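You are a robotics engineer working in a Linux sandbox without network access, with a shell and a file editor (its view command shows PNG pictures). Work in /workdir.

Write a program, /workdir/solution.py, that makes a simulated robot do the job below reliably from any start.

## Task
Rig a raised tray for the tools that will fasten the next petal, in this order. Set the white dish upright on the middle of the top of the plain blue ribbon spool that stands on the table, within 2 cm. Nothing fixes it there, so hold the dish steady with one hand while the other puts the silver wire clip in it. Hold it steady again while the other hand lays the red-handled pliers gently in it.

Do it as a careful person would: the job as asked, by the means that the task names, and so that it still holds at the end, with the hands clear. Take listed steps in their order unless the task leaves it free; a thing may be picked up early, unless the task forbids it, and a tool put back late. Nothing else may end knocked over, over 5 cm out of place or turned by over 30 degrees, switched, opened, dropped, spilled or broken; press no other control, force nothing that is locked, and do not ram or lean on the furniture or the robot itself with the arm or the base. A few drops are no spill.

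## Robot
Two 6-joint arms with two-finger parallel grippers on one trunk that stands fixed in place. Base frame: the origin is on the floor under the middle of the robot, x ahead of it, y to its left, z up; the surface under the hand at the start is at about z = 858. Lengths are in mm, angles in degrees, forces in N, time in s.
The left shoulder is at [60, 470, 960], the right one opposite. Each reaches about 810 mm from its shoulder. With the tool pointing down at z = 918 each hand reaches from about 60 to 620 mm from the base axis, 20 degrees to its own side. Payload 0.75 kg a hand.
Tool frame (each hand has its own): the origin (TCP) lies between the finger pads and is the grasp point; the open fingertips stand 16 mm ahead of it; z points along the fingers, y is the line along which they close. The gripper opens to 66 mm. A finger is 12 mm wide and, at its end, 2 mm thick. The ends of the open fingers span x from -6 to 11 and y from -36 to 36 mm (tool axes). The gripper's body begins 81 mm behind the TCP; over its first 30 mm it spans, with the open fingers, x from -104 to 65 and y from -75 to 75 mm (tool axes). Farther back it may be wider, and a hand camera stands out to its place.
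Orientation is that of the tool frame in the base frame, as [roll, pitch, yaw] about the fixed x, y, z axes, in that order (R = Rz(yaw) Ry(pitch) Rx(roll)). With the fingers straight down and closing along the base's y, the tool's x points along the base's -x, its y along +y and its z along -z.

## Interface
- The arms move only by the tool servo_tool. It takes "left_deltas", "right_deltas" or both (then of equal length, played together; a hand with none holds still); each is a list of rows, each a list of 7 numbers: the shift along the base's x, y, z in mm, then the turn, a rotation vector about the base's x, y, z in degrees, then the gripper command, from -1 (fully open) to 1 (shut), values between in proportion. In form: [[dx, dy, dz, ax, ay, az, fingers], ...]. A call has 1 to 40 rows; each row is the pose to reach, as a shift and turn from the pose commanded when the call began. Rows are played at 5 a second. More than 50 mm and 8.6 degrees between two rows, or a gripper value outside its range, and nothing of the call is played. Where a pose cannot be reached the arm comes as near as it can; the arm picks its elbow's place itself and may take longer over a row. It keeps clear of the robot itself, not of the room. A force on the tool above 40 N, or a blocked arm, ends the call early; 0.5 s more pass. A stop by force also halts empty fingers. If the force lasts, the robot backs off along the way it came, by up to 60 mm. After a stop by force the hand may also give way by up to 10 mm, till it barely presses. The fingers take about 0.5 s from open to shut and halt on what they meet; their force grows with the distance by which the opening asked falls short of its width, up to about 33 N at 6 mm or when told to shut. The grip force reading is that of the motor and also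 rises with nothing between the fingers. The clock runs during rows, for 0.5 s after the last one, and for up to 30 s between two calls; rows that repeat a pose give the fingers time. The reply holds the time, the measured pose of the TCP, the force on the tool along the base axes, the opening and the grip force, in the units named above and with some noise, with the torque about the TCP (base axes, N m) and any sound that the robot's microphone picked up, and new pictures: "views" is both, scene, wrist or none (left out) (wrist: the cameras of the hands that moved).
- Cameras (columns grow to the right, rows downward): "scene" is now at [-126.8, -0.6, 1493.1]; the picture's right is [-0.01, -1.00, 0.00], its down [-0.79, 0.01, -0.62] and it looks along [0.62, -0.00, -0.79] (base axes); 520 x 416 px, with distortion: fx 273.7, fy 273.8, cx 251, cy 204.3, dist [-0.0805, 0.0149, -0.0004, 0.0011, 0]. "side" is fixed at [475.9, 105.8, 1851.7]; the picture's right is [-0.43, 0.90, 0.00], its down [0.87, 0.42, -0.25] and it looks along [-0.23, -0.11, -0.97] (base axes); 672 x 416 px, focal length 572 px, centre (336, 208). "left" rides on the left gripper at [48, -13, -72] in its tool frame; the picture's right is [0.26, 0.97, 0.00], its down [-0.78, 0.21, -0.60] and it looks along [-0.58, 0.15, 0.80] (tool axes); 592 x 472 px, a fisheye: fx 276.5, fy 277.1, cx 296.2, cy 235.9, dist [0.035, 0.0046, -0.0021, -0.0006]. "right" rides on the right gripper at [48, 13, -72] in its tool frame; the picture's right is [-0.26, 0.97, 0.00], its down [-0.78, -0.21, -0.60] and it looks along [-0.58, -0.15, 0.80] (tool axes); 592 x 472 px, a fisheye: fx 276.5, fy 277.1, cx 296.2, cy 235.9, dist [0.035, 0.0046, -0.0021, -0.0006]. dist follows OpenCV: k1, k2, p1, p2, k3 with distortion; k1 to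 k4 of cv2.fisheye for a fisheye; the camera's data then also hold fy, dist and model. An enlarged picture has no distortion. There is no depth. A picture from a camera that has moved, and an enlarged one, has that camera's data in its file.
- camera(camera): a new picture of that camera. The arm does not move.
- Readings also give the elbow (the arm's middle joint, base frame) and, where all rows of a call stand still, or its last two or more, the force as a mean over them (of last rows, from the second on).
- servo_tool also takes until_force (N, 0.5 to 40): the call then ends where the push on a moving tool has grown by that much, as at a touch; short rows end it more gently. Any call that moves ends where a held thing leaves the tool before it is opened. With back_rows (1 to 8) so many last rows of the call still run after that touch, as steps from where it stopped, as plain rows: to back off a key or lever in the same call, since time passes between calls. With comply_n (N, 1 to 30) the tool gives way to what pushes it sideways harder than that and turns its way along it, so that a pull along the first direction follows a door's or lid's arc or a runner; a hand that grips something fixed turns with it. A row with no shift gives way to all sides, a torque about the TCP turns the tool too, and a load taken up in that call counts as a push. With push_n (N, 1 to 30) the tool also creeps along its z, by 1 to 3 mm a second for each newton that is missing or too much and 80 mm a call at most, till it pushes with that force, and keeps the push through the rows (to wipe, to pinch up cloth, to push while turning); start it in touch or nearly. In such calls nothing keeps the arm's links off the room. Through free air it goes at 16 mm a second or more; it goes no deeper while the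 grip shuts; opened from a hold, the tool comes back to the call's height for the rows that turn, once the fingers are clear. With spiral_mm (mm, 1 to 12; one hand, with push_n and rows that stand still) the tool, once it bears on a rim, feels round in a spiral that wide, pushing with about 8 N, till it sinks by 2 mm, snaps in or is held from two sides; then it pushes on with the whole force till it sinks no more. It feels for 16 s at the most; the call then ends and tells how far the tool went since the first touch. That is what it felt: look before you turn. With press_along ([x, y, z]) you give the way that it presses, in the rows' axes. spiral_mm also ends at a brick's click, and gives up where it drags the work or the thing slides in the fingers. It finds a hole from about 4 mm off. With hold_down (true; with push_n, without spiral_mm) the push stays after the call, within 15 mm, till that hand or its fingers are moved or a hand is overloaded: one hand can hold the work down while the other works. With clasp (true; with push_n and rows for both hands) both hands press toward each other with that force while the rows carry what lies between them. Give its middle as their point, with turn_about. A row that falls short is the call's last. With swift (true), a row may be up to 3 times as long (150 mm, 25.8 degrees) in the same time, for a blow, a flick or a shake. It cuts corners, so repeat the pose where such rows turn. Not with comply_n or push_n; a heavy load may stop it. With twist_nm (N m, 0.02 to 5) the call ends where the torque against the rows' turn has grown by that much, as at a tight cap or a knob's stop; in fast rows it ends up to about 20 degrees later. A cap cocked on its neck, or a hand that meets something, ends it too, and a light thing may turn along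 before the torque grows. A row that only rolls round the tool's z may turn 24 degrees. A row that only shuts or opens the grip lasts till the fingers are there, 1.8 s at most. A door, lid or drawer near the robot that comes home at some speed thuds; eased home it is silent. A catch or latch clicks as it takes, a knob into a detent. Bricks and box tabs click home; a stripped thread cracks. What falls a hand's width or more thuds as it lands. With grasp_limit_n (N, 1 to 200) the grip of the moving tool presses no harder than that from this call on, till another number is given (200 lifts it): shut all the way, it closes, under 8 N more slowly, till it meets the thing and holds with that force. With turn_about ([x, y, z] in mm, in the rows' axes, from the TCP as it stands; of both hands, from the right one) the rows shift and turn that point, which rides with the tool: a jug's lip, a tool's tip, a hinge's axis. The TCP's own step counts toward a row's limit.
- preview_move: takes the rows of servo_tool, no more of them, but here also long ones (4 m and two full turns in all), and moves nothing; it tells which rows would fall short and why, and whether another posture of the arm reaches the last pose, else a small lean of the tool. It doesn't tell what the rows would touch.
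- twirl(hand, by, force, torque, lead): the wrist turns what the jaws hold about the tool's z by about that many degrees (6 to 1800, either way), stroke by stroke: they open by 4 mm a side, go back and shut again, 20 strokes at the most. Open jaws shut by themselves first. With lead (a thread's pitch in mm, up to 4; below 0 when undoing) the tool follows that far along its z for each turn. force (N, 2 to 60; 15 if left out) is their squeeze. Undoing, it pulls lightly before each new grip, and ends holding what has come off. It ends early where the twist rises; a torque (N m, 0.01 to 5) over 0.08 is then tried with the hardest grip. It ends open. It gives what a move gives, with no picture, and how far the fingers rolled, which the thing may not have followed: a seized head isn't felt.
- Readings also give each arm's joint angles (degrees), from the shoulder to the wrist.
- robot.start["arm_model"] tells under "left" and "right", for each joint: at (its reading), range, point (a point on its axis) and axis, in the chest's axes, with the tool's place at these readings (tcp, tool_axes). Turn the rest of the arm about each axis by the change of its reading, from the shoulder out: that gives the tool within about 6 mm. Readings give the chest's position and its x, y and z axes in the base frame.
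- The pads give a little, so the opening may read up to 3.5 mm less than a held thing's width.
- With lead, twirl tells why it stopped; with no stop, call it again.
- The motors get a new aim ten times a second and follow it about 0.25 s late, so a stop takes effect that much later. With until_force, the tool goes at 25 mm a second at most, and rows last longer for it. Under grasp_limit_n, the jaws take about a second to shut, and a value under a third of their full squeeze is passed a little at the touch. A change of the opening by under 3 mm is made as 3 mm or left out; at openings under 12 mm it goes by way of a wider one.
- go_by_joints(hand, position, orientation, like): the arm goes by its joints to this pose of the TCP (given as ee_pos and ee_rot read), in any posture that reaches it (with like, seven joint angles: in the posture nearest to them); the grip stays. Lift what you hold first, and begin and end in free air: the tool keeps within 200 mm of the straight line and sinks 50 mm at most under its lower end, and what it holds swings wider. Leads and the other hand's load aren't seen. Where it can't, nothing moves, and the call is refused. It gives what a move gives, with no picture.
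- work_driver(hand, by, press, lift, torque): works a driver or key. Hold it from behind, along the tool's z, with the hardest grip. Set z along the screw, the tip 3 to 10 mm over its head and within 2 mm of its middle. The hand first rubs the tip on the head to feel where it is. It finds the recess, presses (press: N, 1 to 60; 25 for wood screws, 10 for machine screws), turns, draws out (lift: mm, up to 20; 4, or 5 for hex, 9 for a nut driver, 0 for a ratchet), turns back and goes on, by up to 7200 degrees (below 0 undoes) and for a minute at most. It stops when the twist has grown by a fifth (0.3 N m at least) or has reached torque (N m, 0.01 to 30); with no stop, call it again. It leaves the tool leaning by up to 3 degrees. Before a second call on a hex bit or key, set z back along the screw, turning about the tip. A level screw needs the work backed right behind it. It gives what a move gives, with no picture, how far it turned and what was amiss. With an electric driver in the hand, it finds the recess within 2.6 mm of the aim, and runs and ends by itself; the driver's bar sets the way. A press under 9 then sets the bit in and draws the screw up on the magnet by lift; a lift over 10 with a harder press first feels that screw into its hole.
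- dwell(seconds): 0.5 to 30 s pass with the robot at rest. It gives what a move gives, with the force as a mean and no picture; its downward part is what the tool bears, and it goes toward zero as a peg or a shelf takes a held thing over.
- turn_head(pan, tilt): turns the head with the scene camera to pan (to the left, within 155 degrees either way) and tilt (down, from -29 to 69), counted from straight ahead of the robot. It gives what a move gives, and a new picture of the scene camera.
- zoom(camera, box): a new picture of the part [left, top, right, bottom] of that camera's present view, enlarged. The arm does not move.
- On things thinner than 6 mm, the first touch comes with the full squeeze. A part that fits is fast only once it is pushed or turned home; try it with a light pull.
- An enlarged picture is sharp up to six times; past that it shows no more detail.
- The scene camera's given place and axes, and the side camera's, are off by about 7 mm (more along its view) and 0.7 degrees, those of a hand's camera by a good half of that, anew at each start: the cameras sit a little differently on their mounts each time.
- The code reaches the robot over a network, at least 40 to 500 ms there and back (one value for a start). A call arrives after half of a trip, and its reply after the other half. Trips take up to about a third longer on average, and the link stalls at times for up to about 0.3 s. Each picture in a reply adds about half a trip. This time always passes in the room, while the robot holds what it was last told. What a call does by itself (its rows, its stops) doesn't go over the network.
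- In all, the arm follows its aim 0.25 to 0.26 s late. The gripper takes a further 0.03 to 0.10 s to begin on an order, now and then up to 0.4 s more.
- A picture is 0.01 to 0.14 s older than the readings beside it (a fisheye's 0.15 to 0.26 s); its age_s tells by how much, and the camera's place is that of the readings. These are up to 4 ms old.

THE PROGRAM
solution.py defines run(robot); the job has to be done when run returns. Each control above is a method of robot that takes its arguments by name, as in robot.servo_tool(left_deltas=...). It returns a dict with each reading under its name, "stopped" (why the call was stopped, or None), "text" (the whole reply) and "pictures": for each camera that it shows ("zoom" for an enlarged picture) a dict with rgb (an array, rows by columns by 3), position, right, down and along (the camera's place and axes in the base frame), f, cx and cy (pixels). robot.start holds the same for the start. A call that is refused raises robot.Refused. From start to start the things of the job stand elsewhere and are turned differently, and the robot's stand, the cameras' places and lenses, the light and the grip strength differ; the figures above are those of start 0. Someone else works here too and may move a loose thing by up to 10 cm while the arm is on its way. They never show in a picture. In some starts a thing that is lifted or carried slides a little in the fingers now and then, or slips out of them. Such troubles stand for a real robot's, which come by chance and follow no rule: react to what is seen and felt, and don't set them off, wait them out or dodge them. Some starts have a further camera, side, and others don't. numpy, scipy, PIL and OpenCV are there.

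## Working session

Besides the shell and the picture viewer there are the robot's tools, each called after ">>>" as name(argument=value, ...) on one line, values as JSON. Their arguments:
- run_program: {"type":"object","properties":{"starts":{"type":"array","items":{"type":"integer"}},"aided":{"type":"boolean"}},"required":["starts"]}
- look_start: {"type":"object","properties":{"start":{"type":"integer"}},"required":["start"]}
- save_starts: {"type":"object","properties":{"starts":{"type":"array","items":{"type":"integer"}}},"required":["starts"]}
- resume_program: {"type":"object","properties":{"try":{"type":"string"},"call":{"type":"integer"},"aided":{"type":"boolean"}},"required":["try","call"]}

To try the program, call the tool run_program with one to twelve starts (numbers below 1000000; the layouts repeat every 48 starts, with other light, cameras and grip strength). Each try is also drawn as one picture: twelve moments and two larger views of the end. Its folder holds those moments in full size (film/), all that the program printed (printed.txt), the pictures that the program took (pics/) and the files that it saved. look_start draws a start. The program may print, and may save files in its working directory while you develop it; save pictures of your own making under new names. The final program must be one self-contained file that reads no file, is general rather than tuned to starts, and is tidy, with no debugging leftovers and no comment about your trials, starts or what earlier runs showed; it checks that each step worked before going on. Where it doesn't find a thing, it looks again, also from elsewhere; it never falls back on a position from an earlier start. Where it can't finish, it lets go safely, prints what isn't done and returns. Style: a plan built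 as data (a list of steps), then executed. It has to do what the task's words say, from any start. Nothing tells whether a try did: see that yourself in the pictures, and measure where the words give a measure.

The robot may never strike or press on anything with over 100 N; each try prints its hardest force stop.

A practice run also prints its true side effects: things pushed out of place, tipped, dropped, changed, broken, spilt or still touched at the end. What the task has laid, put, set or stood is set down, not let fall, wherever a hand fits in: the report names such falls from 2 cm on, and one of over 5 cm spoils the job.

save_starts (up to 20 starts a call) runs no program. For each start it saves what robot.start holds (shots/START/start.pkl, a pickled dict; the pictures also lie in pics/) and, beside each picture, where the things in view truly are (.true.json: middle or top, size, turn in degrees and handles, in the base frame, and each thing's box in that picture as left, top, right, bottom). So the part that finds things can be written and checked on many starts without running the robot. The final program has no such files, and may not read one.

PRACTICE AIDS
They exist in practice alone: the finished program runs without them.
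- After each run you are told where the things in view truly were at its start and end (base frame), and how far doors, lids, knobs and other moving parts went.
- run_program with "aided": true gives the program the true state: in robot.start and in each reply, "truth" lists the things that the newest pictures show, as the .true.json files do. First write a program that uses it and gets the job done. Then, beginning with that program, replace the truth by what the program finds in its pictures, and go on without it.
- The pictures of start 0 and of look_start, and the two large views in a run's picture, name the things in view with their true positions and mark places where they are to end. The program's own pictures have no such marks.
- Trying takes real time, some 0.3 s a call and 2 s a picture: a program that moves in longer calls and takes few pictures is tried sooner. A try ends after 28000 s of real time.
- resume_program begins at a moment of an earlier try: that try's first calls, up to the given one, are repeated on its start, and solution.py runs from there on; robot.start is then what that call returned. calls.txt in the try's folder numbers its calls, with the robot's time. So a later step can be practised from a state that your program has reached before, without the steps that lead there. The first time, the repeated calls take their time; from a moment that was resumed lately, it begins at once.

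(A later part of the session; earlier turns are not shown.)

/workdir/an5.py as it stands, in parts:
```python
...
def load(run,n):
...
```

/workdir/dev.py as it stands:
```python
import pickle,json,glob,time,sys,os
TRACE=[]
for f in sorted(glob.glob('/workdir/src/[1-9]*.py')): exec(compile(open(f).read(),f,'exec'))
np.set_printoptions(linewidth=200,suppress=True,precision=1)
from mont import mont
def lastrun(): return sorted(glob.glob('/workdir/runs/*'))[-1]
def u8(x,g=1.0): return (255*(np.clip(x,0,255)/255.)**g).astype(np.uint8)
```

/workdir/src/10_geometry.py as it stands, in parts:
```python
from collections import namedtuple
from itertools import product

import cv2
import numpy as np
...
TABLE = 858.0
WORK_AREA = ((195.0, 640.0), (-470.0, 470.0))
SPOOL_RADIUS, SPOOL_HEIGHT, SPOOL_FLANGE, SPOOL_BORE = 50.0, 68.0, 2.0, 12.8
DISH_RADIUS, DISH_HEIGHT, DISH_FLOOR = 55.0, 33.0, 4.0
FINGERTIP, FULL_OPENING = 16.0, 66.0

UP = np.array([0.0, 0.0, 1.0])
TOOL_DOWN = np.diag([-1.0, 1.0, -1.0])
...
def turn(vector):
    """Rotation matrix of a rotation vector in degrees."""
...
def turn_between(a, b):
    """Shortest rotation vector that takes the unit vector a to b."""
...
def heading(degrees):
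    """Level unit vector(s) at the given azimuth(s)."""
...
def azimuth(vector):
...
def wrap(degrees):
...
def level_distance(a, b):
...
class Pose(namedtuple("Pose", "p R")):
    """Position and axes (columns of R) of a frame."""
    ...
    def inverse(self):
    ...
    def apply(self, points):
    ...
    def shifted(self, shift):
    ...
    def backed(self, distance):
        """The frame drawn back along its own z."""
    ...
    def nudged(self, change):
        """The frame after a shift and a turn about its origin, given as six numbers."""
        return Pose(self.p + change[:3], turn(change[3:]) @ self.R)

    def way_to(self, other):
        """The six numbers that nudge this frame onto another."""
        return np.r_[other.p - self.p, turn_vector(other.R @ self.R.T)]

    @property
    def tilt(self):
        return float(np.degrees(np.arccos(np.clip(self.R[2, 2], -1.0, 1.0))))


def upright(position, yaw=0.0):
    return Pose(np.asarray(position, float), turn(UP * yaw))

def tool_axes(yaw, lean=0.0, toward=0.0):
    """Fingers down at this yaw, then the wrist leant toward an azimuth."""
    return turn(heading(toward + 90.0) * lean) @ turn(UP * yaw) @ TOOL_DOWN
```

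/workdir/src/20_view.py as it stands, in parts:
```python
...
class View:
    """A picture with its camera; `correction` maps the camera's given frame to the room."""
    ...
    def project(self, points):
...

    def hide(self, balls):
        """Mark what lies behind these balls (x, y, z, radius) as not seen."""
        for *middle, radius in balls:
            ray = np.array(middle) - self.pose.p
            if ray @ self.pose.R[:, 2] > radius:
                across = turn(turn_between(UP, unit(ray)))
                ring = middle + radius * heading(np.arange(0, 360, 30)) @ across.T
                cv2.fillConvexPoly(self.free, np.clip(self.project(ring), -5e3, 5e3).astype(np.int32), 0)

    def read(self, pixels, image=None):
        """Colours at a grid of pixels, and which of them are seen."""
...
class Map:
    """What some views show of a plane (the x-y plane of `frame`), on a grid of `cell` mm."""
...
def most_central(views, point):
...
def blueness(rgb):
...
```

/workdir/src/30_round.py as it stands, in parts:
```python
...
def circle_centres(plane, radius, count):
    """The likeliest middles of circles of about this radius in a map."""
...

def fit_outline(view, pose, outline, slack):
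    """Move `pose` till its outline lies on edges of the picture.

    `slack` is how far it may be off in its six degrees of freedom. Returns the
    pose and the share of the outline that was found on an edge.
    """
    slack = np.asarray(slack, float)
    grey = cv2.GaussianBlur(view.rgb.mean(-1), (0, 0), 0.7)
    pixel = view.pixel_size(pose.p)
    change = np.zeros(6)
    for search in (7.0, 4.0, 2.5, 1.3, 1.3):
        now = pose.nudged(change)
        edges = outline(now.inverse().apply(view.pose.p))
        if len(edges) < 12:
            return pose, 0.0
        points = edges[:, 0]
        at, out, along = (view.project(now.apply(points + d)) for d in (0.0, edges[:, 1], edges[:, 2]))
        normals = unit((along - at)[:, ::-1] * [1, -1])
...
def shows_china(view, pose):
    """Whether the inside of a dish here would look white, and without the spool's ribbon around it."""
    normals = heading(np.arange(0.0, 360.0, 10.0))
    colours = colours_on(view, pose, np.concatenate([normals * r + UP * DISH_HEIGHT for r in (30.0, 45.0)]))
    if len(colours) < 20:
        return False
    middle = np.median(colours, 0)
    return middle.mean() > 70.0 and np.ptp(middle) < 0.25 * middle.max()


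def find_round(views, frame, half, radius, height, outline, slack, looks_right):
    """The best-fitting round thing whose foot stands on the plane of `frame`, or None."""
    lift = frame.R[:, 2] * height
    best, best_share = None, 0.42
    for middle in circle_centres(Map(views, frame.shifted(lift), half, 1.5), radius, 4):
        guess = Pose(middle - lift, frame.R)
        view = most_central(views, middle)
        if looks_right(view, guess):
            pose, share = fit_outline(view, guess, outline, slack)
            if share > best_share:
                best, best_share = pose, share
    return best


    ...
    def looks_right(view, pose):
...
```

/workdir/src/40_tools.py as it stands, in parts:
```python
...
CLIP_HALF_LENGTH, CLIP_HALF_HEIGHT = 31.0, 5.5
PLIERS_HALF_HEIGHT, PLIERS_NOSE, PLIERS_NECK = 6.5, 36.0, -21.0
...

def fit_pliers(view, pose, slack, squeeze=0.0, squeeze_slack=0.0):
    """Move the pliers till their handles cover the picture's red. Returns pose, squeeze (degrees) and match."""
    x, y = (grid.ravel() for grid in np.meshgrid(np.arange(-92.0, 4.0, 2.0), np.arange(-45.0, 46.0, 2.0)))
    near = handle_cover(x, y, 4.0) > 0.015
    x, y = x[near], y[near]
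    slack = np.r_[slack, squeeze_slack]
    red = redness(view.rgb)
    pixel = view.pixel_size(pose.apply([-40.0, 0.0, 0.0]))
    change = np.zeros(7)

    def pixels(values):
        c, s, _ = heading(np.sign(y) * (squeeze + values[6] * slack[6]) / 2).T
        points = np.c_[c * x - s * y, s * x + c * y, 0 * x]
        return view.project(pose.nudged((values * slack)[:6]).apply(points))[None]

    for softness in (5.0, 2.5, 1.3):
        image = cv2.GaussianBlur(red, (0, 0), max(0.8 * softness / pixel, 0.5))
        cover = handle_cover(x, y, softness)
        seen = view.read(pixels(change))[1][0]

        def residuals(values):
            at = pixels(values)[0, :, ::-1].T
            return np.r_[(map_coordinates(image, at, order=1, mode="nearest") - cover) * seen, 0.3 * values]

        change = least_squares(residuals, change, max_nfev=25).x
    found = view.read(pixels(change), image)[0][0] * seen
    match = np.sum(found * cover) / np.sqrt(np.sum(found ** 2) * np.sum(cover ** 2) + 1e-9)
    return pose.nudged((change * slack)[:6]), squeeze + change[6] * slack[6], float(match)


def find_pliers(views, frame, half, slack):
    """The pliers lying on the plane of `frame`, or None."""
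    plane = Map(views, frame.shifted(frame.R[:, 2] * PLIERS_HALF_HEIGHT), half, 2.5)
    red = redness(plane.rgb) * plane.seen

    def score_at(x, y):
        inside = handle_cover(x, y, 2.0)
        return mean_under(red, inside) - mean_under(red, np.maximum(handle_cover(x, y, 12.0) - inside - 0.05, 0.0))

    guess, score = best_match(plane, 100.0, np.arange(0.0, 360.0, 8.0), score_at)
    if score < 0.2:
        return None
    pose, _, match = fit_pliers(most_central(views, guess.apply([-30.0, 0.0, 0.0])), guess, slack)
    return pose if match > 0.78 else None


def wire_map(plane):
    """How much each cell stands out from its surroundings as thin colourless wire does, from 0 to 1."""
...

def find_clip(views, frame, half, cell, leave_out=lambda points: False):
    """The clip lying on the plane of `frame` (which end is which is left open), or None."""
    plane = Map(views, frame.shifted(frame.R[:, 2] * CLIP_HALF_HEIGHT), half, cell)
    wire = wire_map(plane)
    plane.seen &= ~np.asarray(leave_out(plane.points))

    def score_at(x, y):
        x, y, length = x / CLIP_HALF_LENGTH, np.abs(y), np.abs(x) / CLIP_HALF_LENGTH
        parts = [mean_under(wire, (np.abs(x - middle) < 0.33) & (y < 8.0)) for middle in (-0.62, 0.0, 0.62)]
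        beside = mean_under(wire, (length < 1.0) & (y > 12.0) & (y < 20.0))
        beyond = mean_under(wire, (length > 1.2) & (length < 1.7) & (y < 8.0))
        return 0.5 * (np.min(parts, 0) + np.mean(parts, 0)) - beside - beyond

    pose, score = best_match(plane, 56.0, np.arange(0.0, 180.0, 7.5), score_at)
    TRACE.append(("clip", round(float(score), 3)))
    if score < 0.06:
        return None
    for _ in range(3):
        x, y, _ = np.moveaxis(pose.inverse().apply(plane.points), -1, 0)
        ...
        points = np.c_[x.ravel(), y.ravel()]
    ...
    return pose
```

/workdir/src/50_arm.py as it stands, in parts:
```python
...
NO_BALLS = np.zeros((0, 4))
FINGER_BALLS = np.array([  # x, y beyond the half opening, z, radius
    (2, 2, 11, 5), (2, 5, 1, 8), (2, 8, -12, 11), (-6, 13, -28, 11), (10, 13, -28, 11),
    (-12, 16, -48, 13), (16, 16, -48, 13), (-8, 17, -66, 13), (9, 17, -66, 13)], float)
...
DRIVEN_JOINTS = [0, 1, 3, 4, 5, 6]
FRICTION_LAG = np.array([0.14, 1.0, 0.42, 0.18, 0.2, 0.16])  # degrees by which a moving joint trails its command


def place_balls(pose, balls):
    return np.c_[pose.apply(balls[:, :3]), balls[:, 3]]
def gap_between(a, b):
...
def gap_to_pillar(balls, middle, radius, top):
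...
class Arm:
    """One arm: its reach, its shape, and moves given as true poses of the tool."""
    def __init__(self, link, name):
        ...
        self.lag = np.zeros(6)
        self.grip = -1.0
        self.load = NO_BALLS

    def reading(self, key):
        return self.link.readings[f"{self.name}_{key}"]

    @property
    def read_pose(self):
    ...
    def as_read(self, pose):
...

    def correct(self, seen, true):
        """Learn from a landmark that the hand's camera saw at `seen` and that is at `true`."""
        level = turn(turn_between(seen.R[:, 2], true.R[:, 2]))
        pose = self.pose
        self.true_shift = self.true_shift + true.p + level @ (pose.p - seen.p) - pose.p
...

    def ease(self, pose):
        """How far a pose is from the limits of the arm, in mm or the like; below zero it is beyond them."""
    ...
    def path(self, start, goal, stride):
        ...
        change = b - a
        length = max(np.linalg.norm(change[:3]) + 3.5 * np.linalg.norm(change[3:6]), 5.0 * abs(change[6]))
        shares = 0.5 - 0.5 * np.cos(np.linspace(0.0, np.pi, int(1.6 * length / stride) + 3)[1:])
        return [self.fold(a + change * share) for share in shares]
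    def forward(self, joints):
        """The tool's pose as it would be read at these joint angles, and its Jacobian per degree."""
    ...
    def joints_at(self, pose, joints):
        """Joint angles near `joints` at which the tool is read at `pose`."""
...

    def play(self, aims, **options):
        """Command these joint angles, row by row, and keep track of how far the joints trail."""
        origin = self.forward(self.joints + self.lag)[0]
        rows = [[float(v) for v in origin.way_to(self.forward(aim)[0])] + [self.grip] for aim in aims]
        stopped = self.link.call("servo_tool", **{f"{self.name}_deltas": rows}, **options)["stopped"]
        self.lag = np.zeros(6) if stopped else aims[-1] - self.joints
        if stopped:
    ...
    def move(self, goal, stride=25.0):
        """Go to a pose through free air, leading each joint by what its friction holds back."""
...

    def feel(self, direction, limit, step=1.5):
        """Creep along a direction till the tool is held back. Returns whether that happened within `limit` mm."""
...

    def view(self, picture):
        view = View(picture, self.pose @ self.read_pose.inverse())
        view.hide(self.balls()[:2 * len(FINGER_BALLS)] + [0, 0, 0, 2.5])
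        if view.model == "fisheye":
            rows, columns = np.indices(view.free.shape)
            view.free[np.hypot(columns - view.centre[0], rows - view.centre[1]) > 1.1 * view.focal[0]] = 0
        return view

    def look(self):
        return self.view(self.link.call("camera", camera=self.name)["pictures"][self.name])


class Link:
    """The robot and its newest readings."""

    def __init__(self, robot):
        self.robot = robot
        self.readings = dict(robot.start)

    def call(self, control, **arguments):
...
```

```bash
cd /workdir && python3 - <<'E'
s=open('src/10_geometry.py').read()
s=s.replace('''FINGERTIP, FULL_OPENING = 16.0, 66.0
''','''FINGERTIP, FULL_OPENING = 16.0, 66.0
''')
s=s.replace('''def tool_axes(yaw''','''def on_table(position, yaw=0.0, height=0.0):
    return upright([position[0], position[1], TABLE + height], yaw)


def turned(vector):
    return Pose(np.zeros(3), turn(vector))


def tool_axes(yaw''')
s=s.replace('''    @property
    def tilt(self):''','''    @property
    def yaw(self):
        return float(azimuth(self.R[:, 0]))

    @property
    def tilt(self):''')
s=s.replace("WORK_AREA = ((195.0, 640.0), (-470.0, 470.0))","WORK_MIDDLE, WORK_HALF = np.array([410.0, 0.0, TABLE]), np.array([200.0, 470.0])")
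open('src/10_geometry.py','w').write(s)

s=open('src/20_view.py').read()
s=s.replace('''    def hide(self, balls):
        """Mark what lies behind these balls (x, y, z, radius) as not seen."""
''','''    def cover(self, points):
        """Mark the hull of these points as not seen."""
        corners = np.clip(self.project(points), -5e3, 5e3).astype(np.int32)
        cv2.fillConvexPoly(self.free, cv2.convexHull(corners), 0)

    def hide(self, balls):
        """Mark what lies behind these balls (x, y, z, radius) as not seen."""
''')
s=s.replace('''                ring = middle + radius * heading(np.arange(0, 360, 30)) @ across.T
                cv2.fillConvexPoly(self.free, np.clip(self.project(ring), -5e3, 5e3).astype(np.int32), 0)
''','''                self.cover(middle + radius * heading(np.arange(0, 360, 30)) @ across.T)

    def without(self, hulls):
        """A copy of the view in which these hulls are not seen."""
        view = copy(self)
        view.free = self.free.copy()
        for points in hulls:
            view.cover(points)
        return view
''')
open('src/20_view.py','w').write(s)
s=open('src/10_geometry.py').read()
s=s.replace("from collections import namedtuple\n","from collections import namedtuple\nfrom copy import copy\nfrom functools import partial\n")
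open('src/10_geometry.py','w').write(s)

s=open('src/30_round.py').read()
i=s.index('def find_round(')
s=s[:i]+'''def find_round(views, frame, half, radius, height, outline, looks_right):
    """The best-fitting round thing whose foot stands on the plane of `frame`, or None."""
    lift = frame.R[:, 2] * height
    best, best_share = None, 0.42
    for middle in circle_centres(Map(views, frame.shifted(lift), half, 1.5), radius, 4):
        guess = Pose(middle - lift, frame.R)
        view = most_central(views, middle)
        if looks_right(view, guess):
            pose, share = fit_outline(view, guess, outline)
            if share > best_share and abs((pose.p - guess.p) @ frame.R[:, 2]) < 28.0:
                best, best_share = pose, share
    return best


def find_bare_spool(views, frame, half):
    return find_round(views, frame, half, SPOOL_RADIUS, SPOOL_HEIGHT, spool_outline, shows_ribbon)


def find_dish(views, frame, half):
    return find_round(views, frame, half, DISH_RADIUS, DISH_HEIGHT, dish_outline, shows_china)


def find_covered_spool(view, frame, half):
    """The spool by its blue wall alone, within `half` mm of `frame`, or None."""
    steps = np.arange(-half, half + 1.0, 2.5)
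    feet = frame.apply([(x, y, 0.0) for x in steps for y in steps])
    toward = view.pose.p - feet
    facing = np.degrees(np.arctan2(toward[:, 1], toward[:, 0]))[:, None]
    edge = np.degrees(np.arccos(np.minimum(SPOOL_RADIUS / np.linalg.norm(toward[:, :2], axis=1), 0.9)))[:, None]
    blue = cv2.GaussianBlur(blueness(view.rgb), (0, 0), 1.5)

    def blue_at(samples):
        across, radius, height = np.transpose(samples)
        points = feet[:, None] + heading(facing + edge * across) * radius[:, None] + UP * height[:, None]
        values, seen = view.read(view.project(points), blue)
        return np.sum(values * seen, 1) / np.maximum(seen.sum(1), 0.3 * len(samples))

    fan = np.linspace(-0.8, 0.8, 9)
    wall = [(a, SPOOL_RADIUS - 2.0, z) for a in fan for z in (6.0, 20.0, 40.0, 54.0, 60.0)]
    around = [(a, SPOOL_RADIUS + 2.0, z) for a in fan for z in (-4.0, SPOOL_HEIGHT + 4.0)]
    around += [(a, SPOOL_RADIUS + 4.0, z) for a in (-1.0, 1.0) for z in (10.0, 25.0, 40.0, 55.0)]
    score = blue_at(wall) - blue_at(around)
    if score.max() < 0.3:
        return None
    pose, share = fit_outline(view, Pose(feet[np.argmax(score)], frame.R), partial(spool_outline, covered=True), 0.3)
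    return pose if share > 0.3 else None


'''
s=s.replace('''def fit_outline(view, pose, outline, slack):
    """Move `pose` till its outline lies on edges of the picture.

    `slack` is how far it may be off in its six degrees of freedom. Returns the
    pose and the share of the outline that was found on an edge.
    """
    slack = np.asarray(slack, float)
''','''def fit_outline(view, pose, outline, tilt_slack=4.0):
    """Move `pose` till its outline lies on edges of the picture. Returns it and the share that is on an edge."""
    slack = np.array([30.0, 30.0, 30.0, tilt_slack, tilt_slack, 0.0])
''')
s=s.replace('''would look white, and without the spool's ribbon around it."""''','''would look white."""''')
open('src/30_round.py','w').write(s)

s=open('src/40_tools.py').read()
s=s.replace('''def fit_pliers(view, pose, slack, squeeze=0.0, squeeze_slack=0.0):
    """Move the pliers till their handles cover the picture's red. Returns pose, squeeze (degrees) and match."""''','''def fit_pliers(view, pose, slack, squeeze=0.0):
    """Move the pliers, squeezed by so many degrees, till their handles cover the picture's red.

    `slack` is how far the pose may be off in its six degrees of freedom. Returns the pose and the match.
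    """''')
s=s.replace('''    slack = np.r_[slack, squeeze_slack]
''','''    c, s, _ = heading(np.sign(y) * squeeze / 2).T
    points = np.c_[c * x - s * y, s * x + c * y, np.zeros_like(x)]
''').replace("change = np.zeros(7)","change = np.zeros(6)")
s=s.replace('''        c, s, _ = heading(np.sign(y) * (squeeze + values[6] * slack[6]) / 2).T
        points = np.c_[c * x - s * y, s * x + c * y, 0 * x]
        return view.project(pose.nudged((values * slack)[:6]).apply(points))[None]
''','''        return view.project(pose.nudged(values * slack).apply(points))[None]
''')
s=s.replace("return pose.nudged((change * slack)[:6]), squeeze + change[6] * slack[6], float(match)","return pose.nudged(change * slack), float(match)")
s=s.replace("def find_pliers(views, frame, half, slack):","def find_pliers(views, frame, half):")
s=s.replace('''    pose, _, match = fit_pliers(most_central(views, guess.apply([-30.0, 0.0, 0.0])), guess, slack)
''','''    view = most_central(views, guess.apply([-30.0, 0.0, 0.0]))
    pose, match = fit_pliers(view, guess, [8.0, 8.0, 10.0 if view.model == "fisheye" else 0.0, 0.0, 0.0, 8.0])
''')
s=s.replace('''def find_clip(views, frame, half, cell, leave_out=lambda points: False):
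    """The clip lying on the plane of `frame` (which end is which is left open), or None."""
    plane = Map(views, frame.shifted(frame.R[:, 2] * CLIP_HALF_HEIGHT), half, cell)
    wire = wire_map(plane)
    plane.seen &= ~np.asarray(leave_out(plane.points))
''','''def find_clip(views, frame, half):
    """The clip lying on the plane of `frame` (which end is which is left open), or None."""
    plane = Map(views, frame.shifted(frame.R[:, 2] * CLIP_HALF_HEIGHT), half, 1.0 if np.max(half) > 120.0 else 0.7)
    wire = wire_map(plane)
''')
s=s.replace('''    TRACE.append(("clip", round(float(score), 3)))
    if score < 0.06:''','''    if score < 0.1:''')
open('src/40_tools.py','w').write(s)

s=open('src/50_arm.py').read()
s=s.replace('''        self.grip = -1.0
        self.load = NO_BALLS
''','''        self.grip = -1.0
        self.other = None
        self.gauged = False
        self.load = None  # what the fingers carry
        self.way_out = None  # where to draw back to from a tight place
''')
s=s.replace('''    def correct(self, seen, true):
        """Learn from a landmark that the hand's camera saw at `seen` and that is at `true`."""
        level = turn(turn_between(seen.R[:, 2], true.R[:, 2]))
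''','''    def correct(self, seen, true, swing=0.0):
        """Learn from a landmark that the hand's camera saw at `seen` and that is at `true`."""
        level = turn(UP * swing) @ turn(turn_between(seen.R[:, 2], true.R[:, 2]))
''')
s=s.replace('''    def ease(self, pose):''','''    def shape(self, pose=None):
        """Balls that cover the arm and its load."""
        pose = self.pose if pose is None else pose
        carried = place_balls(pose @ self.load.pose, self.load.balls) if self.load else NO_BALLS
        return np.vstack([self.balls(pose), carried])

    def ease(self, pose):''')
s=s.replace('''        length = max(np.linalg.norm(change[:3]) + 3.5 * np.linalg.norm(change[3:6]), 5.0 * abs(change[6]))
''','''        length = max(np.linalg.norm(change[:3]) + 3.5 * np.linalg.norm(change[3:6]), 5.0 * np.linalg.norm(change[3:]))
''')
s=s.replace('''    def play(self, aims, **options):
        """Command these joint angles, row by row, and keep track of how far the joints trail."""
        origin = self.forward(self.joints + self.lag)[0]
        rows = [[float(v) for v in origin.way_to(self.forward(aim)[0])] + [self.grip] for aim in aims]
        stopped = self.link.call("servo_tool", **{f"{self.name}_deltas": rows}, **options)["stopped"]
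''','''    def play(self, aims, grips=None):
        """Command these joint angles, row by row, and keep track of how far the joints trail."""
        origin = self.forward(self.joints + self.lag)[0]
        rows = [np.r_[origin.way_to(self.forward(aim)[0]), grip].tolist()
                for aim, grip in zip(aims, grips or [self.grip] * len(aims))]
        self.grip = rows[-1][-1]
        stopped = self.link.call("servo_tool", **{f"{self.name}_deltas": rows})["stopped"]
''')
i=s.index('    def feel('); j=s.index('    def view(')
s=s[:i]+'''    def feel_down(self, limit, step=1.5):
        """Creep down till the tool is held back. Returns whether that happened within `limit` mm."""
        start, joints = self.pose, self.joints
        ahead = self.joints_at(self.as_read(start.shifted(-10.0 * UP)), joints) - joints
        lag = np.where(np.abs(ahead) > 0.15, np.sign(ahead) * FRICTION_LAG, np.clip(self.lag, -FRICTION_LAG, FRICTION_LAG))
        gone = [0.0]
        for way in np.arange(step, limit + 12.0, step):
            aim = self.joints_at(self.as_read(start.shifted(-way * UP)), joints) + lag
            self.play([aim, aim])
            gone.append(start.p[2] - self.pose.p[2])
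            if gone[-1] > limit:
                break
            halted = len(gone) > 3 and gone[-1] - gone[-4] < 1.25 * step and gone[-1] - gone[-2] < 0.6 * step
            if halted and way - gone[-1] > (2.6 if gone[-1] > 4.0 else 7.0):
                return True
        return False

    def work_fingers(self, widths):
        """Ask for these openings, one row each, while the arm stands still."""
        grips = [float(np.clip(1.0 - 2.0 * width / FULL_OPENING, -1.0, 1.0)) for width in widths]
        self.play([self.joints + self.lag] * len(grips), grips)

    def set_opening(self, width):
        if abs(width - self.opening) > 2.0:
            self.work_fingers([width] * 4)

    def shut(self):
        self.work_fingers([*np.arange(self.opening - 5.0, 0.0, -5.0)] + [0.0] * 5)

    def open_gently(self, width):
        self.work_fingers([*np.repeat(np.arange(max(self.opening - 3.0, 12.0), width, 3.2), 2)] + [width] * 3)

'''+s[j:]
s=s.replace('''    def view(self, picture):
        view = View(picture, self.pose @ self.read_pose.inverse())
        view.hide(self.balls()[:2 * len(FINGER_BALLS)] + [0, 0, 0, 2.5])
        if view.model == "fisheye":
            rows, columns = np.indices(view.free.shape)
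            view.free[np.hypot(columns - view.centre[0], rows - view.centre[1]) > 1.1 * view.focal[0]] = 0
        return view

    def look(self):
        return self.view(self.link.call("camera", camera=self.name)["pictures"][self.name])
''','''    def look(self):
        """A picture of the hand's camera, without its dark corners, the fingers and the other arm."""
        self.work_fingers([(1.0 - self.grip) * FULL_OPENING / 2])
        picture = self.link.call("camera", camera=self.name)["pictures"][self.name]
        view = View(picture, self.pose @ self.read_pose.inverse())
        view.hide(self.balls()[:2 * len(FINGER_BALLS)] + [0, 0, 0, 2.5])
        view.hide(self.other.balls() + [0, 0, 0, 4.0])
        rows, columns = np.indices(view.free.shape)
        view.free[np.hypot(columns - view.centre[0], rows - view.centre[1]) > 1.1 * view.focal[0]] = 0
        return view
''').replace('''        self.work_fingers([(1.0 - self.grip) * FULL_OPENING / 2])
''','')
s=s.replace('''def place_balls(''','''Load = namedtuple("Load", "pose balls home")  # its pose in the tool's frame; the hand's pose when it was taken


def place_balls(''',1).replace('''trails its command


Load''','''trails its command

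Load''')
open('src/50_arm.py','w').write(s)
E
cat > src/60_plan.py <<'E'
# ----------------------------------------------------------------------------
# Choosing hands and poses by reach and room
# ----------------------------------------------------------------------------
WALL_LEAN, WALL_GRIP_RADIUS, WALL_GRIP_DEPTH, DISH_OPENING = 26.0, 53.5, 3.0, 28.0
DISH_BALLS = np.vstack([np.c_[heading(np.arange(0.0, 360.0, 15.0)) * r + UP * z, np.full(24, size)]
                        for r, z, size in ((53.0, 31.0, 2.5), (46.0, 17.0, 3.0), (30.0, 3.0, 3.0))])

Tool = namedtuple("Tool", "name find half_height grip_at openings widths release balls rest side_leans rolls")
CLIP = Tool(
    name="clip", find=find_clip, half_height=CLIP_HALF_HEIGHT, grip_at=0.0,
    openings=(40.0, 22.0), widths=(2.5, 18.0), release=20.0,
    balls=np.array([(x, 0, 0, 6) for x in (-26, -13, 0, 13, 26)], float),
    rest=upright(UP * (DISH_FLOOR + CLIP_HALF_HEIGHT)), side_leans=(0, -10, 10, -20, 20), rolls=(0, -12, 12, -24, 24))
PLIERS = Tool(
    name="pliers", find=find_pliers, half_height=PLIERS_HALF_HEIGHT, grip_at=PLIERS_NECK,
    openings=(64.0,), widths=(24.0, 50.0), release=52.0,
    balls=np.array([(x, side * y, 0, r) for side in (-1, 1) for x, y, r in (
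        (33, 6, 4), (16, 6, 5), (-10, 14, 7), (-28, 13, 7), (-42, 23, 8), (-54, 30, 8), (-66, 31, 7), (-78, 31, 6),
        (-45, 16, 7), (-58, 21, 7), (-70, 21, 7), (-81, 19, 6))], float),
    rest=Pose(np.array([4.0, 0.0, 22.5]), turn([0.0, 17.5, 0.0])), side_leans=(0,), rolls=(0, -10, 10))

Pinch = namedtuple("Pinch", "toward flip slant")  # azimuth on the rim; which finger is inside; lean along the rim
PINCHES = [Pinch(*p) for p in product(np.arange(0.0, 360.0, 12.0), (False, True), (0.0, -18.0, 18.0, -35.0, 35.0))]
Move = namedtuple("Move", "merit arm grip goal pinch")  # an arm takes a thing by a grip to a goal
NO_MOVE = Move(-np.inf, None, None, None, None)


def comfort(margin, enough):
    """Merit of a margin: zero when there is enough of it, falling ever faster below that."""
    return -10.0 * (np.maximum(enough - np.asarray(margin), 0.0) / enough) ** 2


def best_of(moves):
    return max(moves, key=lambda move: move.merit, default=NO_MOVE)


def dish_grip(pinch):
    """The gripper's pose in the dish's frame when it pinches the wall."""
    axes = tool_axes(pinch.toward + (-90.0 if pinch.flip else 90.0), WALL_LEAN, pinch.toward)
    middle = Pose(heading(pinch.toward) * WALL_GRIP_RADIUS + UP * DISH_HEIGHT, axes).backed(-10.0)
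    return (middle @ turned([0.0, pinch.slant, 0.0])).backed(10.0 - WALL_GRIP_DEPTH)


def fingertip_height(pose, opening):
    corners = [(x, side * (opening / 2 + 1.5), FINGERTIP) for x in (-3.0, 6.0) for side in (-1.0, 1.0)]
    return float(pose.apply(corners)[:, 2].min())


def tool_grip(tool, flip, lean, side_lean):
    """The gripper's pose in a lying tool's frame, with the fingertips down at its underside."""
    pose = turned([side_lean, lean, 0.0]) @ Pose(np.zeros(3), tool_axes(180.0 * flip))
    pose = pose.shifted([tool.grip_at, 0.0, 0.0] - 2.0 * pose.R[:, 0])
    return pose.backed((fingertip_height(pose, tool.openings[-1]) + tool.half_height) / pose.R[2, 2])


def lowest(balls):
    return float((balls[:, 2] - balls[:, 3]).min())


def raised(arm, pose, rise):
    """The pose `rise` mm higher, leant toward the shoulder as far as reach demands."""
    height = lowest(arm.shape(pose)) + rise
    axis = heading(azimuth(arm.shoulder - pose.p) + 90.0)
    tried = []
    for lean in (0.0, 5.0, 10.0, 16.0, 24.0, 32.0):
        leant = Pose(pose.p, turn(axis * lean) @ pose.R)
        tried.append(leant.shifted(UP * (height - lowest(arm.shape(leant)))))
        if arm.ease(tried[-1]) > 4.0:
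            return tried[-1]
    return max(tried, key=arm.ease)


def rest_pose(arm):
    return Pose(np.array([270.0, 430.0 * arm.side, TABLE + 230.0]), TOOL_DOWN)


def gap_to_spool(balls, spool):
    return gap_to_pillar(balls, spool.p, SPOOL_RADIUS, TABLE + SPOOL_HEIGHT)


def gap_to_dish(balls, dish):
    return gap_to_pillar(balls, dish.p, DISH_RADIUS, dish.p[2] + DISH_HEIGHT)


def gap_to_table(balls):
    """Height over the table, where things of some height may stand outside the work area."""
    outside = np.any(np.abs(balls[:, :2] - WORK_MIDDLE[:2]) > WORK_HALF, axis=1) & (balls[:, 0] > WORK_MIDDLE[0] - 100.0)
    return float((balls[:, 2] - balls[:, 3] - TABLE - 50.0 * outside).min())


def pinch_merit(arm, dish, pinch, spool=None):
    """How well an arm can pinch the dish there; `spool` is given where it stands beside the dish."""
    pose = dish @ dish_grip(pinch)
    ease = min(arm.ease(pose), arm.ease(pose.backed(40.0)))
    if ease < 0.0:
        return -np.inf
    merit = comfort(ease, 20.0) - 0.5 * pinch.flip - (pinch.slant / 30.0) ** 2
    if spool is not None:
        balls = arm.balls(pose, DISH_OPENING)
        merit += 3.0 * comfort(min(gap_to_spool(balls, spool), gap_to_table(balls[2 * len(FINGER_BALLS):])), 25.0)
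    return float(merit)


def plan_dish(arms, dish, spool):
    """The best way to take the dish (`pinch`) and to stand it on the spool (`goal`, turned to suit the arm)."""
    top = spool.shifted(UP * SPOOL_HEIGHT)
    beside = spool if dish.p[2] < TABLE + SPOOL_HEIGHT / 2 else None
    moves = []
    for arm, (flip, slant) in product(arms, sorted({pinch[1:] for pinch in PINCHES})):
        pinches = [pinch for pinch in PINCHES if pinch[1:] == (flip, slant)]
        takes = [pinch_merit(arm, dish, pinch, beside) for pinch in pinches]
        sets = [pinch_merit(arm, top, pinch) for pinch in pinches]
        for (take, first), (put, last) in product(zip(takes, pinches), zip(sets, pinches)):
            swing = wrap(last.toward - first.toward)
            moves.append(Move(take + put - abs(swing) / 200.0, arm, None, swing, first))
    best = best_of(moves)
    if best.merit == -np.inf:
        return NO_MOVE
    return best._replace(grip=dish_grip(best.pinch), goal=upright(top.p, best.goal))


class ToolPlanner:
    """Finds how one arm can pick a tool off the table and lay it in the dish while the other holds that."""

    def __init__(self, arms, tool, spool, dish):
        self.arms, self.tool, self.spool, self.dish = arms, tool, spool, dish
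        self.grips = list(product((False, True), np.arange(-42.0, 43.0, 7.0), tool.side_leans))
        self.holds, self.lays = {}, {}

    def holds_of(self, arm):
        """The pinches within an arm's reach: their merits, the pinches, and the arm's balls in each."""
        if arm not in self.holds:
            rated = [(pinch_merit(arm, self.dish, pinch), pinch) for pinch in PINCHES]
            rated = [(merit, pinch) for merit, pinch in rated if merit > -np.inf]
            balls = [arm.balls(self.dish @ dish_grip(pinch), 8.0) for _, pinch in rated]
            self.holds[arm] = np.array([merit for merit, _ in rated]), [pinch for _, pinch in rated], np.array(balls)
        return self.holds[arm]

    def pick_merit(self, arm, grip, lying):
        pose = lying @ tool_grip(self.tool, *grip)
        ease = min(arm.ease(pose), arm.ease(pose.shifted(UP * 35.0)))
        if ease < 0.0:
            return -np.inf
        low, high = (arm.balls(pose.shifted(UP * rise), self.tool.openings[0]) for rise in (0.0, 35.0))
        balls = np.vstack([low, high])
        gap = min(gap_to_spool(balls, self.spool), gap_to_dish(balls, self.dish),
                  gap_to_table(low[2 * len(FINGER_BALLS):]) - 8.0)
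        if gap < 2.0:
            return -np.inf
        return float(comfort(ease, 16.0) + comfort(gap, 20.0) - (grip[1] / 35.0) ** 2 - (grip[2] / 12.0) ** 2)

    def lay(self, arm, grip):
        """The best way to lay the tool in the dish from this grip."""
        if (arm, grip) not in self.lays:
            self.lays[arm, grip] = self.search_lay(arm, tool_grip(self.tool, *grip))
        return self.lays[arm, grip]

    def search_lay(self, arm, grip):
        merits, pinches, holding = self.holds_of(arm.other)
        dish_balls = place_balls(self.dish, DISH_BALLS)
        best = NO_MOVE

        def gaps(balls):
            flat = holding.reshape(-1, 4)
            each = (cdist(flat[:, :3], balls[:, :3]) - balls[:, 3]).min(1) - flat[:, 3]
            return each.reshape(len(holding), -1).min(1)

        for roll, yaw in product(self.tool.rolls if pinches else (), np.arange(0.0, 360.0, 12.0)):
            goal = upright(self.dish.p, yaw) @ self.tool.rest @ turned([roll, 0.0, 0.0])
            pose = goal @ grip
            ease = min(arm.ease(pose), arm.ease(pose.shifted(UP * 20.0)))
            merit = comfort(ease, 20.0) - (roll / 15.0) ** 2
            if ease < 0.0 or merit <= best.merit:
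                continue
            balls = arm.balls(pose, self.tool.release)
            merit += comfort(gap_between(balls[np.r_[3:9, 12:len(balls)]], dish_balls) + 2.0, 8.0)
            room, load_room = gaps(balls), gaps(place_balls(goal, self.tool.balls))
            totals = merit + merits + comfort(room, 35.0) + comfort(load_room, 16.0)
            totals[(room < 6.0) | (load_room < 3.0)] = -np.inf
            if totals.max() > best.merit:
                best = Move(float(totals.max()), arm, grip, goal, pinches[np.argmax(totals)])
        return best

    def picks(self, lying):
        rated = [(self.pick_merit(arm, grip, lying), arm, grip) for arm, grip in product(self.arms, self.grips)]
        return sorted((pick for pick in rated if pick[0] > -np.inf), key=lambda pick: -pick[0])

    def direct(self, lying):
        """The best way from where the tool lies into the dish."""
        best = NO_MOVE
        for merit, arm, grip in self.picks(lying):
            if merit > best.merit:
                lay = self.lay(arm, grip)
                best = best_of([best, lay._replace(merit=merit + lay.merit)])
        return best

    def detour(self, lying, spots):
        """The best way to put the tool down on one of these spots, so that it can then go into the dish."""
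        plain = [pair for pair in product(self.arms, self.grips) if pair[1][2] == 0]
        good = sorted(plain, key=lambda pair: -self.lay(*pair).merit)[:6]
        places = []
        for spot, yaw in product(spots, np.arange(0.0, 360.0, 20.0)):
            place = on_table(spot, yaw, self.tool.half_height) @ upright([-self.tool.grip_at, 0.0, 0.0])
            merit = max(self.pick_merit(*pair, place) + self.lay(*pair).merit for pair in good)
            places.append((merit - level_distance(place.p, lying.p) / 400.0, place))
        best = NO_MOVE
        picks = self.picks(lying)
        for (merit, place), (pick_merit, arm, grip) in product(sorted(places, key=lambda p: -p[0]), picks[:12]):
            if merit + 0.5 * pick_merit > best.merit:
                total = merit + 0.5 * (pick_merit + self.pick_merit(arm, grip, place))
                best = best_of([best, Move(total, arm, tool_grip(self.tool, *grip), place, None)])
        return best


E
cat > t5.py <<'E'
from dev import *
class FR:
    def __init__(s,d): s.start=d
def layout(s):
    d=pickle.load(open(f'shots/{s}/start.pkl','rb')); T={}
    for f in glob.glob(f'shots/{s}/pics/*.true.json'):
        for t in json.load(open(f))['things']: T[t['name']]=t
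    L=Link(FR(d)); 
    sp=upright(T['spare plain ribbon spool']['centre'][:2]+[858]); di=upright(T['sprinkle dish']['centre'][:2]+[858])
    cl=upright(T['wire clip']['centre'],T['wire clip']['yaw'])
    pl=upright(T['pliers handle']['pivot'],T['needle nose pliers']['yaw']+11)
    l,r=Arm(L,'left'),Arm(L,'right'); l.other,r.other=r,l
    return l,r,sp,di,cl,pl
def desc(c,tool,dish):
    if c.arm is None: return 'NONE'
    P=c.goal@c.grip; z=c.grip.R[:,2]; H=dish@dish_grip(c.pinch); hb=c.arm.other.balls(H,4)
    return f'{c.merit:5.1f} {c.arm.name[0]} pk({np.degrees(np.arcsin(-z[0])):3.0f},{np.degrees(np.arcsin(-z[1])):3.0f},f{int(c.grip.R[0,0]>0)}) y{c.goal.yaw:4.0f} e{c.arm.ease(P):3.0f} h{c.pinch[0]:3.0f},{c.pinch[1]:d},{c.pinch[2]:3.0f} e{c.arm.other.ease(H):3.0f} g{gap_between(c.arm.balls(P,tool.release),hb):3.0f},{gap_between(place_balls(c.goal,tool.balls),hb):3.0f}'
if __name__=='__main__':
  for s in map(int,sys.argv[1:]):
    left,right,sp,di,cl,pl=layout(s); arms=(left,right)
    t0=time.time(); m=plan_dish(arms,di,sp)
    dish=sp.shifted(UP*68); o=f'{s:2d} {m.merit:4.1f} {m.arm.name[0]} {m.pinch[0]:3.0f},{m.pinch[1]:d},{m.pinch[2]:3.0f} {m.goal.yaw:4.0f}'
    for tool,ly in ((CLIP,cl),(PLIERS,pl)):
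        pn=ToolPlanner(arms,tool,sp,dish); c=pn.direct(ly); o+=' | '+desc(c,tool,dish)
        if c.merit<-6:
            spots=[p for p in product(np.arange(300,441,45),np.arange(-300,330,45)) if level_distance(p,sp.p)>150]
            d=pn.detour(ly,spots)
            if d.arm: o+=f'\n      detour {d.merit:.1f} {d.arm.name} to {d.goal.p[:2]} {wrap(d.goal.yaw-ly.yaw):.0f} -> '+desc(pn.direct(d.goal),tool,dish)
    print(o,'%.0fs'%(time.time()-t0),flush=True)
E
(timeout 560 python3 t5.py $(seq 0 2 47) > p0.txt 2>&1 & timeout 560 python3 t5.py $(seq 1 2 47) > p1.txt 2>&1; wait); cat p0.txt p1.txt
```

```text
 0 -0.0 r 252,0,  0    0 |  -2.1 l pk( 21, -0,f0) y  60 e 36 h204,0,  0 e 42 g 26, 20 |  -2.4 l pk(-35, -0,f1) y -12 e 75 h300,0,  0 e 34 g 25, 19 26s
 2 -0.0 r 240,0,  0    0 |  -2.1 l pk(-21, -0,f1) y -12 e 67 h312,0,  0 e 45 g 26, 20 |  -2.4 l pk(-35, -0,f1) y -84 e 30 h228,0,  0 e 50 g 25, 19 13s
 4 -0.0 l  96,0,  0    0 |  -5.3 l pk(-27, 19,f1) y -96 e 42 h240,0,-18 e 64 g 34, 15 |  -2.4 l pk(-35, -0,f1) y -84 e 41 h228,0,  0 e 63 g 25, 19 8s
 6 -0.0 r 252,0,  0    0 |  -2.1 r pk(-28, -0,f1) y  72 e 56 h108,0, 18 e 35 g 24, 18 | NONE
      detour -2.6 left to [296.4 170.7] -48 ->  -2.3 r pk(-35, -0,f1) y  72 e 39 h120,0,  0 e 26 g 25, 18 13s
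 8 -0.0 r 204,0,  0    0 |  -2.1 l pk( 21, -0,f0) y 108 e 35 h252,0,  0 e 70 g 26, 20 |  -2.4 l pk(-35, -0,f1) y -84 e 48 h228,0,  0 e 66 g 25, 19 13s
10 -0.0 r 252,0,  0    0 |  -2.1 l pk( 21, -0,f0) y 180 e 74 h324,0,  0 e 47 g 26, 20 |  -2.8 l pk(-28, -0,f1) y -24 e 52 h 12,0,-35 e 40 g 34, 13 22s
12 -0.0 l 108,0,  0    0 |  -2.0 r pk( 21, -0,f0) y-108 e 20 h108,0,  0 e 66 g 27, 18 |  -4.8 l pk(-42, -0,f0) y -96 e 44 h312,0,-35 e 41 g 29, 17 10s
14 -0.0 r 228,0,  0    0 |  -2.3 l pk( 28, -0,f0) y  84 e 38 h228,0,-18 e 77 g 24, 19 |  -2.9 l pk(-35, -0,f1) y -84 e 28 h324,0,-35 e 55 g 27, 17 7s
16 -0.0 l 120,0,  0    0 |  -2.1 l pk( 21, -0,f0) y 108 e 46 h252,0,  0 e 38 g 26, 20 |  -2.8 l pk(-28, -0,f1) y -96 e 47 h300,0,-35 e 31 g 34, 13 13s
18 -0.0 r 204,0,  0    0 |  -2.2 r pk( 21, 10,f0) y-108 e 28 h120,0,  0 e 60 g 25, 23 |  -7.5 l pk(-28, -0,f1) y -24 e 29 h288,0,  0 e 46 g 14, 19
      detour -2.4 left to [283.9  91.5] -98 ->  -2.4 l pk(-35, -0,f1) y -24 e 35 h288,0,  0 e 46 g 25, 19 9s
20 -0.0 l  84,0,  0    0 |  -2.1 l pk( 21, -0,f0) y 108 e 23 h252,0,  0 e 66 g 26, 20 |  -3.1 l pk(-42, -0,f0) y-108 e 28 h204,0, 35 e 34 g 29, 20 5s
22 -0.0 r 252,0,  0    0 |  -3.0 l pk(-14, 10,f1) y -96 e 55 h288,0,-35 e 26 g 28, 15 |  -3.1 l pk(-42, -0,f0) y-108 e 87 h204,0, 35 e 41 g 29, 20 9s
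24 -0.0 r 240,0,  0    0 |  -2.3 l pk( 21,-10,f0) y  96 e 45 h240,0,  0 e 50 g 22, 20 |  -2.4 l pk(-35, -0,f1) y -12 e 70 h300,0,  0 e 58 g 25, 19 8s
26 -0.0 r 204,0,  0    0 |  -2.2 r pk( 21, 10,f0) y-108 e 38 h120,0,  0 e 66 g 25, 23 |  -2.6 l pk(-35, -0,f1) y -24 e 24 h288,0,  0 e 78 g 25, 19 9s
28 -0.0 r 252,0,  0    0 |  -3.5 l pk(-21, -0,f0) y-120 e 47 h252,1, 35 e 65 g 29, 15 |  -2.4 l pk(-35, -0,f1) y -12 e 78 h300,0,  0 e 65 g 25, 19 11s
30 -0.0 r 192,0,  0    0 |  -2.7 l pk( 35, -0,f0) y 108 e 22 h252,0,-18 e 37 g 27, 19 | -14.6 l pk(-42, -0,f1) y -36 e  9 h276,0,  0 e 79 g 30, 19
      detour -2.8 left to [451.1 118.5] -29 ->  -2.3 r pk(-35, -0,f1) y  72 e 32 h120,0,  0 e 39 g 25, 18 11s
32 -0.0 l 120,0,  0    0 |  -2.6 l pk( 21, -0,f0) y  60 e 30 h204,0,  0 e 33 g 26, 20 |  -2.4 l pk(-35, -0,f1) y -84 e 55 h228,0,  0 e 58 g 25, 19 6s
34 -0.0 r 240,0,  0    0 |  -7.3 r pk( 28,-10,f1) y -72 e 31 h132,1, 35 e 51 g 27, 18
      detour -4.3 right to [345. -75.] -125 ->  -2.1 r pk( 28, -0,f0) y-108 e 36 h108,0, 18 e 56 g 24, 18 | -14.9 l pk(-35, -0,f0) y -72 e  9 h240,0, 35 e 36 g 20, 21
      detour -3.2 left to [400.5 168.2] -36 ->  -3.1 r pk(-42, -0,f0) y  84 e 26 h132,0,-35 e 51 g 29, 17 15s
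36 -0.0 l 144,0,  0    0 |  -2.1 l pk( 21, -0,f0) y  60 e 73 h204,0,  0 e 27 g 26, 20 |  -2.4 l pk(-35, -0,f1) y -12 e 74 h300,0,  0 e 69 g 25, 19 8s
38 -0.0 l 120,0,  0    0 |  -2.1 l pk( 21, -0,f0) y 108 e 38 h252,0,  0 e 66 g 26, 20 |  -2.8 l pk(-28, -0,f1) y -96 e 37 h300,0,-35 e 23 g 34, 13 13s
40 -0.0 r 180,0,  0    0 |  -5.4 r pk( 27, 19,f0) y -84 e 39 h120,0, 18 e 23 g 34, 14 | NONE
      detour -2.6 left to [361.1 163.5] -40 ->  -2.4 r pk(-35, -0,f1) y  84 e 41 h132,0,  0 e 19 g 25, 18 11s
42 -0.0 r 252,0,  0    0 |  -2.1 l pk( 21, -0,f0) y 108 e 25 h252,0,  0 e 64 g 26, 20 |  -3.8 l pk(-42, -0,f0) y -60 e 69 h348,0,-35 e 24 g 29, 17 9s
44 -0.0 r 240,0,  0    0 |  -2.1 l pk(-21, -0,f1) y -12 e 28 h312,0,  0 e 85 g 26, 20 | NONE
      detour -2.4 left to [386.4 219.3] -48 ->  -2.4 l pk(-35, -0,f1) y -36 e 27 h276,0,  0 e 72 g 25, 19 16s
46 -0.0 l  96,0,  0    0 |  -3.6 l pk(-28, 10,f1) y -72 e 42 h312,0,-35 e 54 g 31, 15 |  -3.1 l pk(-42, -0,f0) y -84 e 27 h228,0, 35 e 45 g 29, 20 5s
 1 -0.0 r 192,0,  0    0 |  -2.1 r pk(-28, -0,f1) y  72 e 27 h108,0, 18 e 50 g 24, 18 |  -3.3 l pk(-42, -0,f0) y -96 e 31 h228,0, 35 e 51 g 37, 17 12s
 3 -0.0 l 108,0,  0    0 |  -2.3 l pk( 28, -0,f0) y 120 e 27 h264,0,-18 e 24 g 24, 19 |  -6.3 l pk(-28, -0,f0) y -84 e 84 h300,1, 35 e 23 g 23, 11
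      detour -2.8 left to [361.1 298.5] -50 ->  -2.7 l pk(-35, -0,f1) y -96 e 86 h204,0, 18 e 21 g 25, 23 15s
 5 -0.0 r 252,0,  0    0 |  -2.4 l pk(-21, 10,f1) y -72 e 26 h252,0,  0 e 65 g 22, 20 |  -2.4 l pk(-35, -0,f1) y -84 e 28 h228,0,  0 e 57 g 25, 19 5s
 7 -0.0 l  96,0,  0    0 |  -2.1 l pk(-21, -0,f1) y -12 e 66 h312,0,  0 e 33 g 26, 20 |  -2.4 l pk(-35, -0,f1) y -12 e 80 h300,0,  0 e 61 g 25, 19 20s
 9 -0.0 r 252,0,  0    0 |  -2.1 l pk(-21, -0,f1) y -72 e 30 h252,0,  0 e 70 g 26, 20 |  -2.4 l pk(-35, -0,f1) y -84 e 39 h228,0,  0 e 63 g 25, 19 6s
11 -0.0 l 120,0,  0    0 |  -2.1 l pk(-21, -0,f1) y -12 e 67 h312,0,  0 e 55 g 26, 20 |  -3.6 l pk(-28, -0,f1) y -84 e 21 h312,0,-35 e 21 g 34, 13 17s
13 -0.0 r 240,0,  0    0 |  -1.9 r pk(-21, -0,f1) y  72 e 34 h108,0,  0 e 69 g 27, 18 |  -2.4 l pk(-35, -0,f1) y -24 e 32 h288,0,  0 e 91 g 25, 19 17s
15 -0.0 l  84,0,  0    0 |  -2.3 l pk( 28, -0,f0) y 156 e 33 h300,0,-18 e 75 g 24, 19 |  -3.2 l pk(-35, -0,f1) y -24 e 23 h288,0,  0 e 52 g 25, 19 7s
17 -0.0 r 228,0,  0    0 |  -2.1 l pk( 21, -0,f0) y 180 e 79 h324,0,  0 e 39 g 26, 20 |  -2.4 l pk(-35, -0,f1) y -12 e 73 h300,0,  0 e 94 g 25, 19 6s
19 -0.0 r 240,0,  0    0 |  -2.1 l pk( 21, -0,f0) y  60 e 37 h204,0,  0 e 44 g 26, 20 | -14.8 l pk( -7, -0,f1) y 180 e 23 h216,0,-35 e 25 g  7, 13
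      detour -2.4 left to [415.3 187.8] 178 ->  -2.4 l pk(-35, -0,f1) y -84 e 44 h228,0,  0 e 62 g 25, 19 23s
21 -0.0 r 252,0,  0    0 |  -3.0 l pk(-28,-10,f1) y -72 e 39 h264,0,-18 e 60 g 27, 15 |  -2.4 l pk(-35, -0,f1) y -72 e 28 h240,0,  0 e 48 g 25, 19 5s
23 -0.0 r 240,0,  0    0 |  -2.1 l pk( 21, -0,f0) y 108 e 25 h252,0,  0 e 60 g 26, 20 |  -2.4 l pk(-35, -0,f1) y -12 e 73 h300,0,  0 e 36 g 25, 19 8s
25 -0.0 r 192,0,  0    0 |  -3.0 l pk(-28,-10,f1) y -24 e 53 h312,0,-18 e 68 g 27, 15 |  -2.4 l pk(-35, -0,f1) y -12 e 40 h300,0,  0 e 32 g 25, 19 6s
27 -0.0 r 228,0,  0    0 |  -2.1 l pk( 21, -0,f0) y 180 e 44 h324,0,  0 e 69 g 26, 20 |  -2.4 l pk(-35, -0,f1) y -12 e 39 h300,0,  0 e102 g 25, 19 12s
29 -0.0 r 192,0,  0    0 |  -9.5 l pk(-27,-19,f1) y -84 e 28 h240,0, 35 e 35 g 28, 22
      detour -7.3 left to [345.  60.] 116 ->  -2.1 r pk(-28, -0,f1) y  72 e 37 h108,0, 18 e 58 g 24, 18 | NONE
      detour -3.2 left to [393.6 170.7] 123 ->  -3.1 r pk(-42, -0,f0) y  84 e 26 h132,0,-35 e 45 g 29, 17 22s
31 -0.0 r 180,0,  0    0 |  -2.1 r pk(-28, -0,f1) y  72 e 38 h108,0, 18 e 58 g 24, 18 |  -3.4 l pk(-42, -0,f0) y -72 e 25 h240,0, 35 e 38 g 34, 21 6s
33 -0.0 l  96,0,  0    0 |  -2.1 l pk( 21, -0,f0) y 108 e 25 h252,0,  0 e 64 g 26, 20 |  -2.4 l pk(-35, -0,f1) y -84 e 38 h228,0,  0 e 57 g 25, 19 10s
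35 -0.0 r 240,0,  0    0 |  -2.1 l pk( 21, -0,f0) y  60 e 29 h204,0,  0 e 33 g 26, 20 |  -2.4 l pk(-35, -0,f1) y -12 e 83 h300,0,  0 e 84 g 25, 19 10s
37 -0.0 r 240,0,  0    0 |  -1.9 r pk(-21, -0,f1) y 120 e 57 h156,0,  0 e 82 g 27, 18 |  -2.4 l pk(-35, -0,f1) y -12 e 59 h300,0,  0 e100 g 25, 19 11s
39 -0.0 r 192,0,  0    0 |  -2.1 r pk(-28, -0,f1) y  96 e 50 h132,0, 18 e 69 g 24, 18 |  -2.4 l pk(-35, -0,f1) y -84 e 40 h228,0,  0 e 59 g 25, 19 10s
41 -0.0 r 192,0,  0    0 |  -3.0 l pk(-28,-10,f1) y -72 e 31 h264,0,-18 e 54 g 27, 15 | NONE
      detour -3.1 left to [393.6 215.7] 117 ->  -3.1 l pk(-42, -0,f0) y -84 e 35 h228,0, 35 e 55 g 29, 20 9s
43 -0.0 r 240,0,  0    0 |  -5.3 l pk( 27,-19,f0) y 156 e 23 h312,0,-18 e 81 g 34, 15 |  -3.9 l pk(-42, -0,f0) y -72 e 22 h252,0, 35 e 79 g 37, 17 7s
45 -0.0 r 240,0,  0    0 |  -2.1 r pk( 28, -0,f0) y-120 e 27 h 96,0, 18 e 22 g 24, 18 | NONE
      detour -2.8 left to [393.6 125.7] 67 ->  -2.4 r pk(-28, -0,f1) y 108 e 32 h 72,0, 35 e 37 g 34, 17 13s
47 -0.0 r 192,0,  0    0 |  -1.9 r pk( 21, -0,f0) y-108 e 25 h108,0,  0 e 63 g 27, 18 |  -2.4 l pk(-35, -0,f1) y -12 e 53 h300,0,  0 e 41 g 25, 19 16s
```

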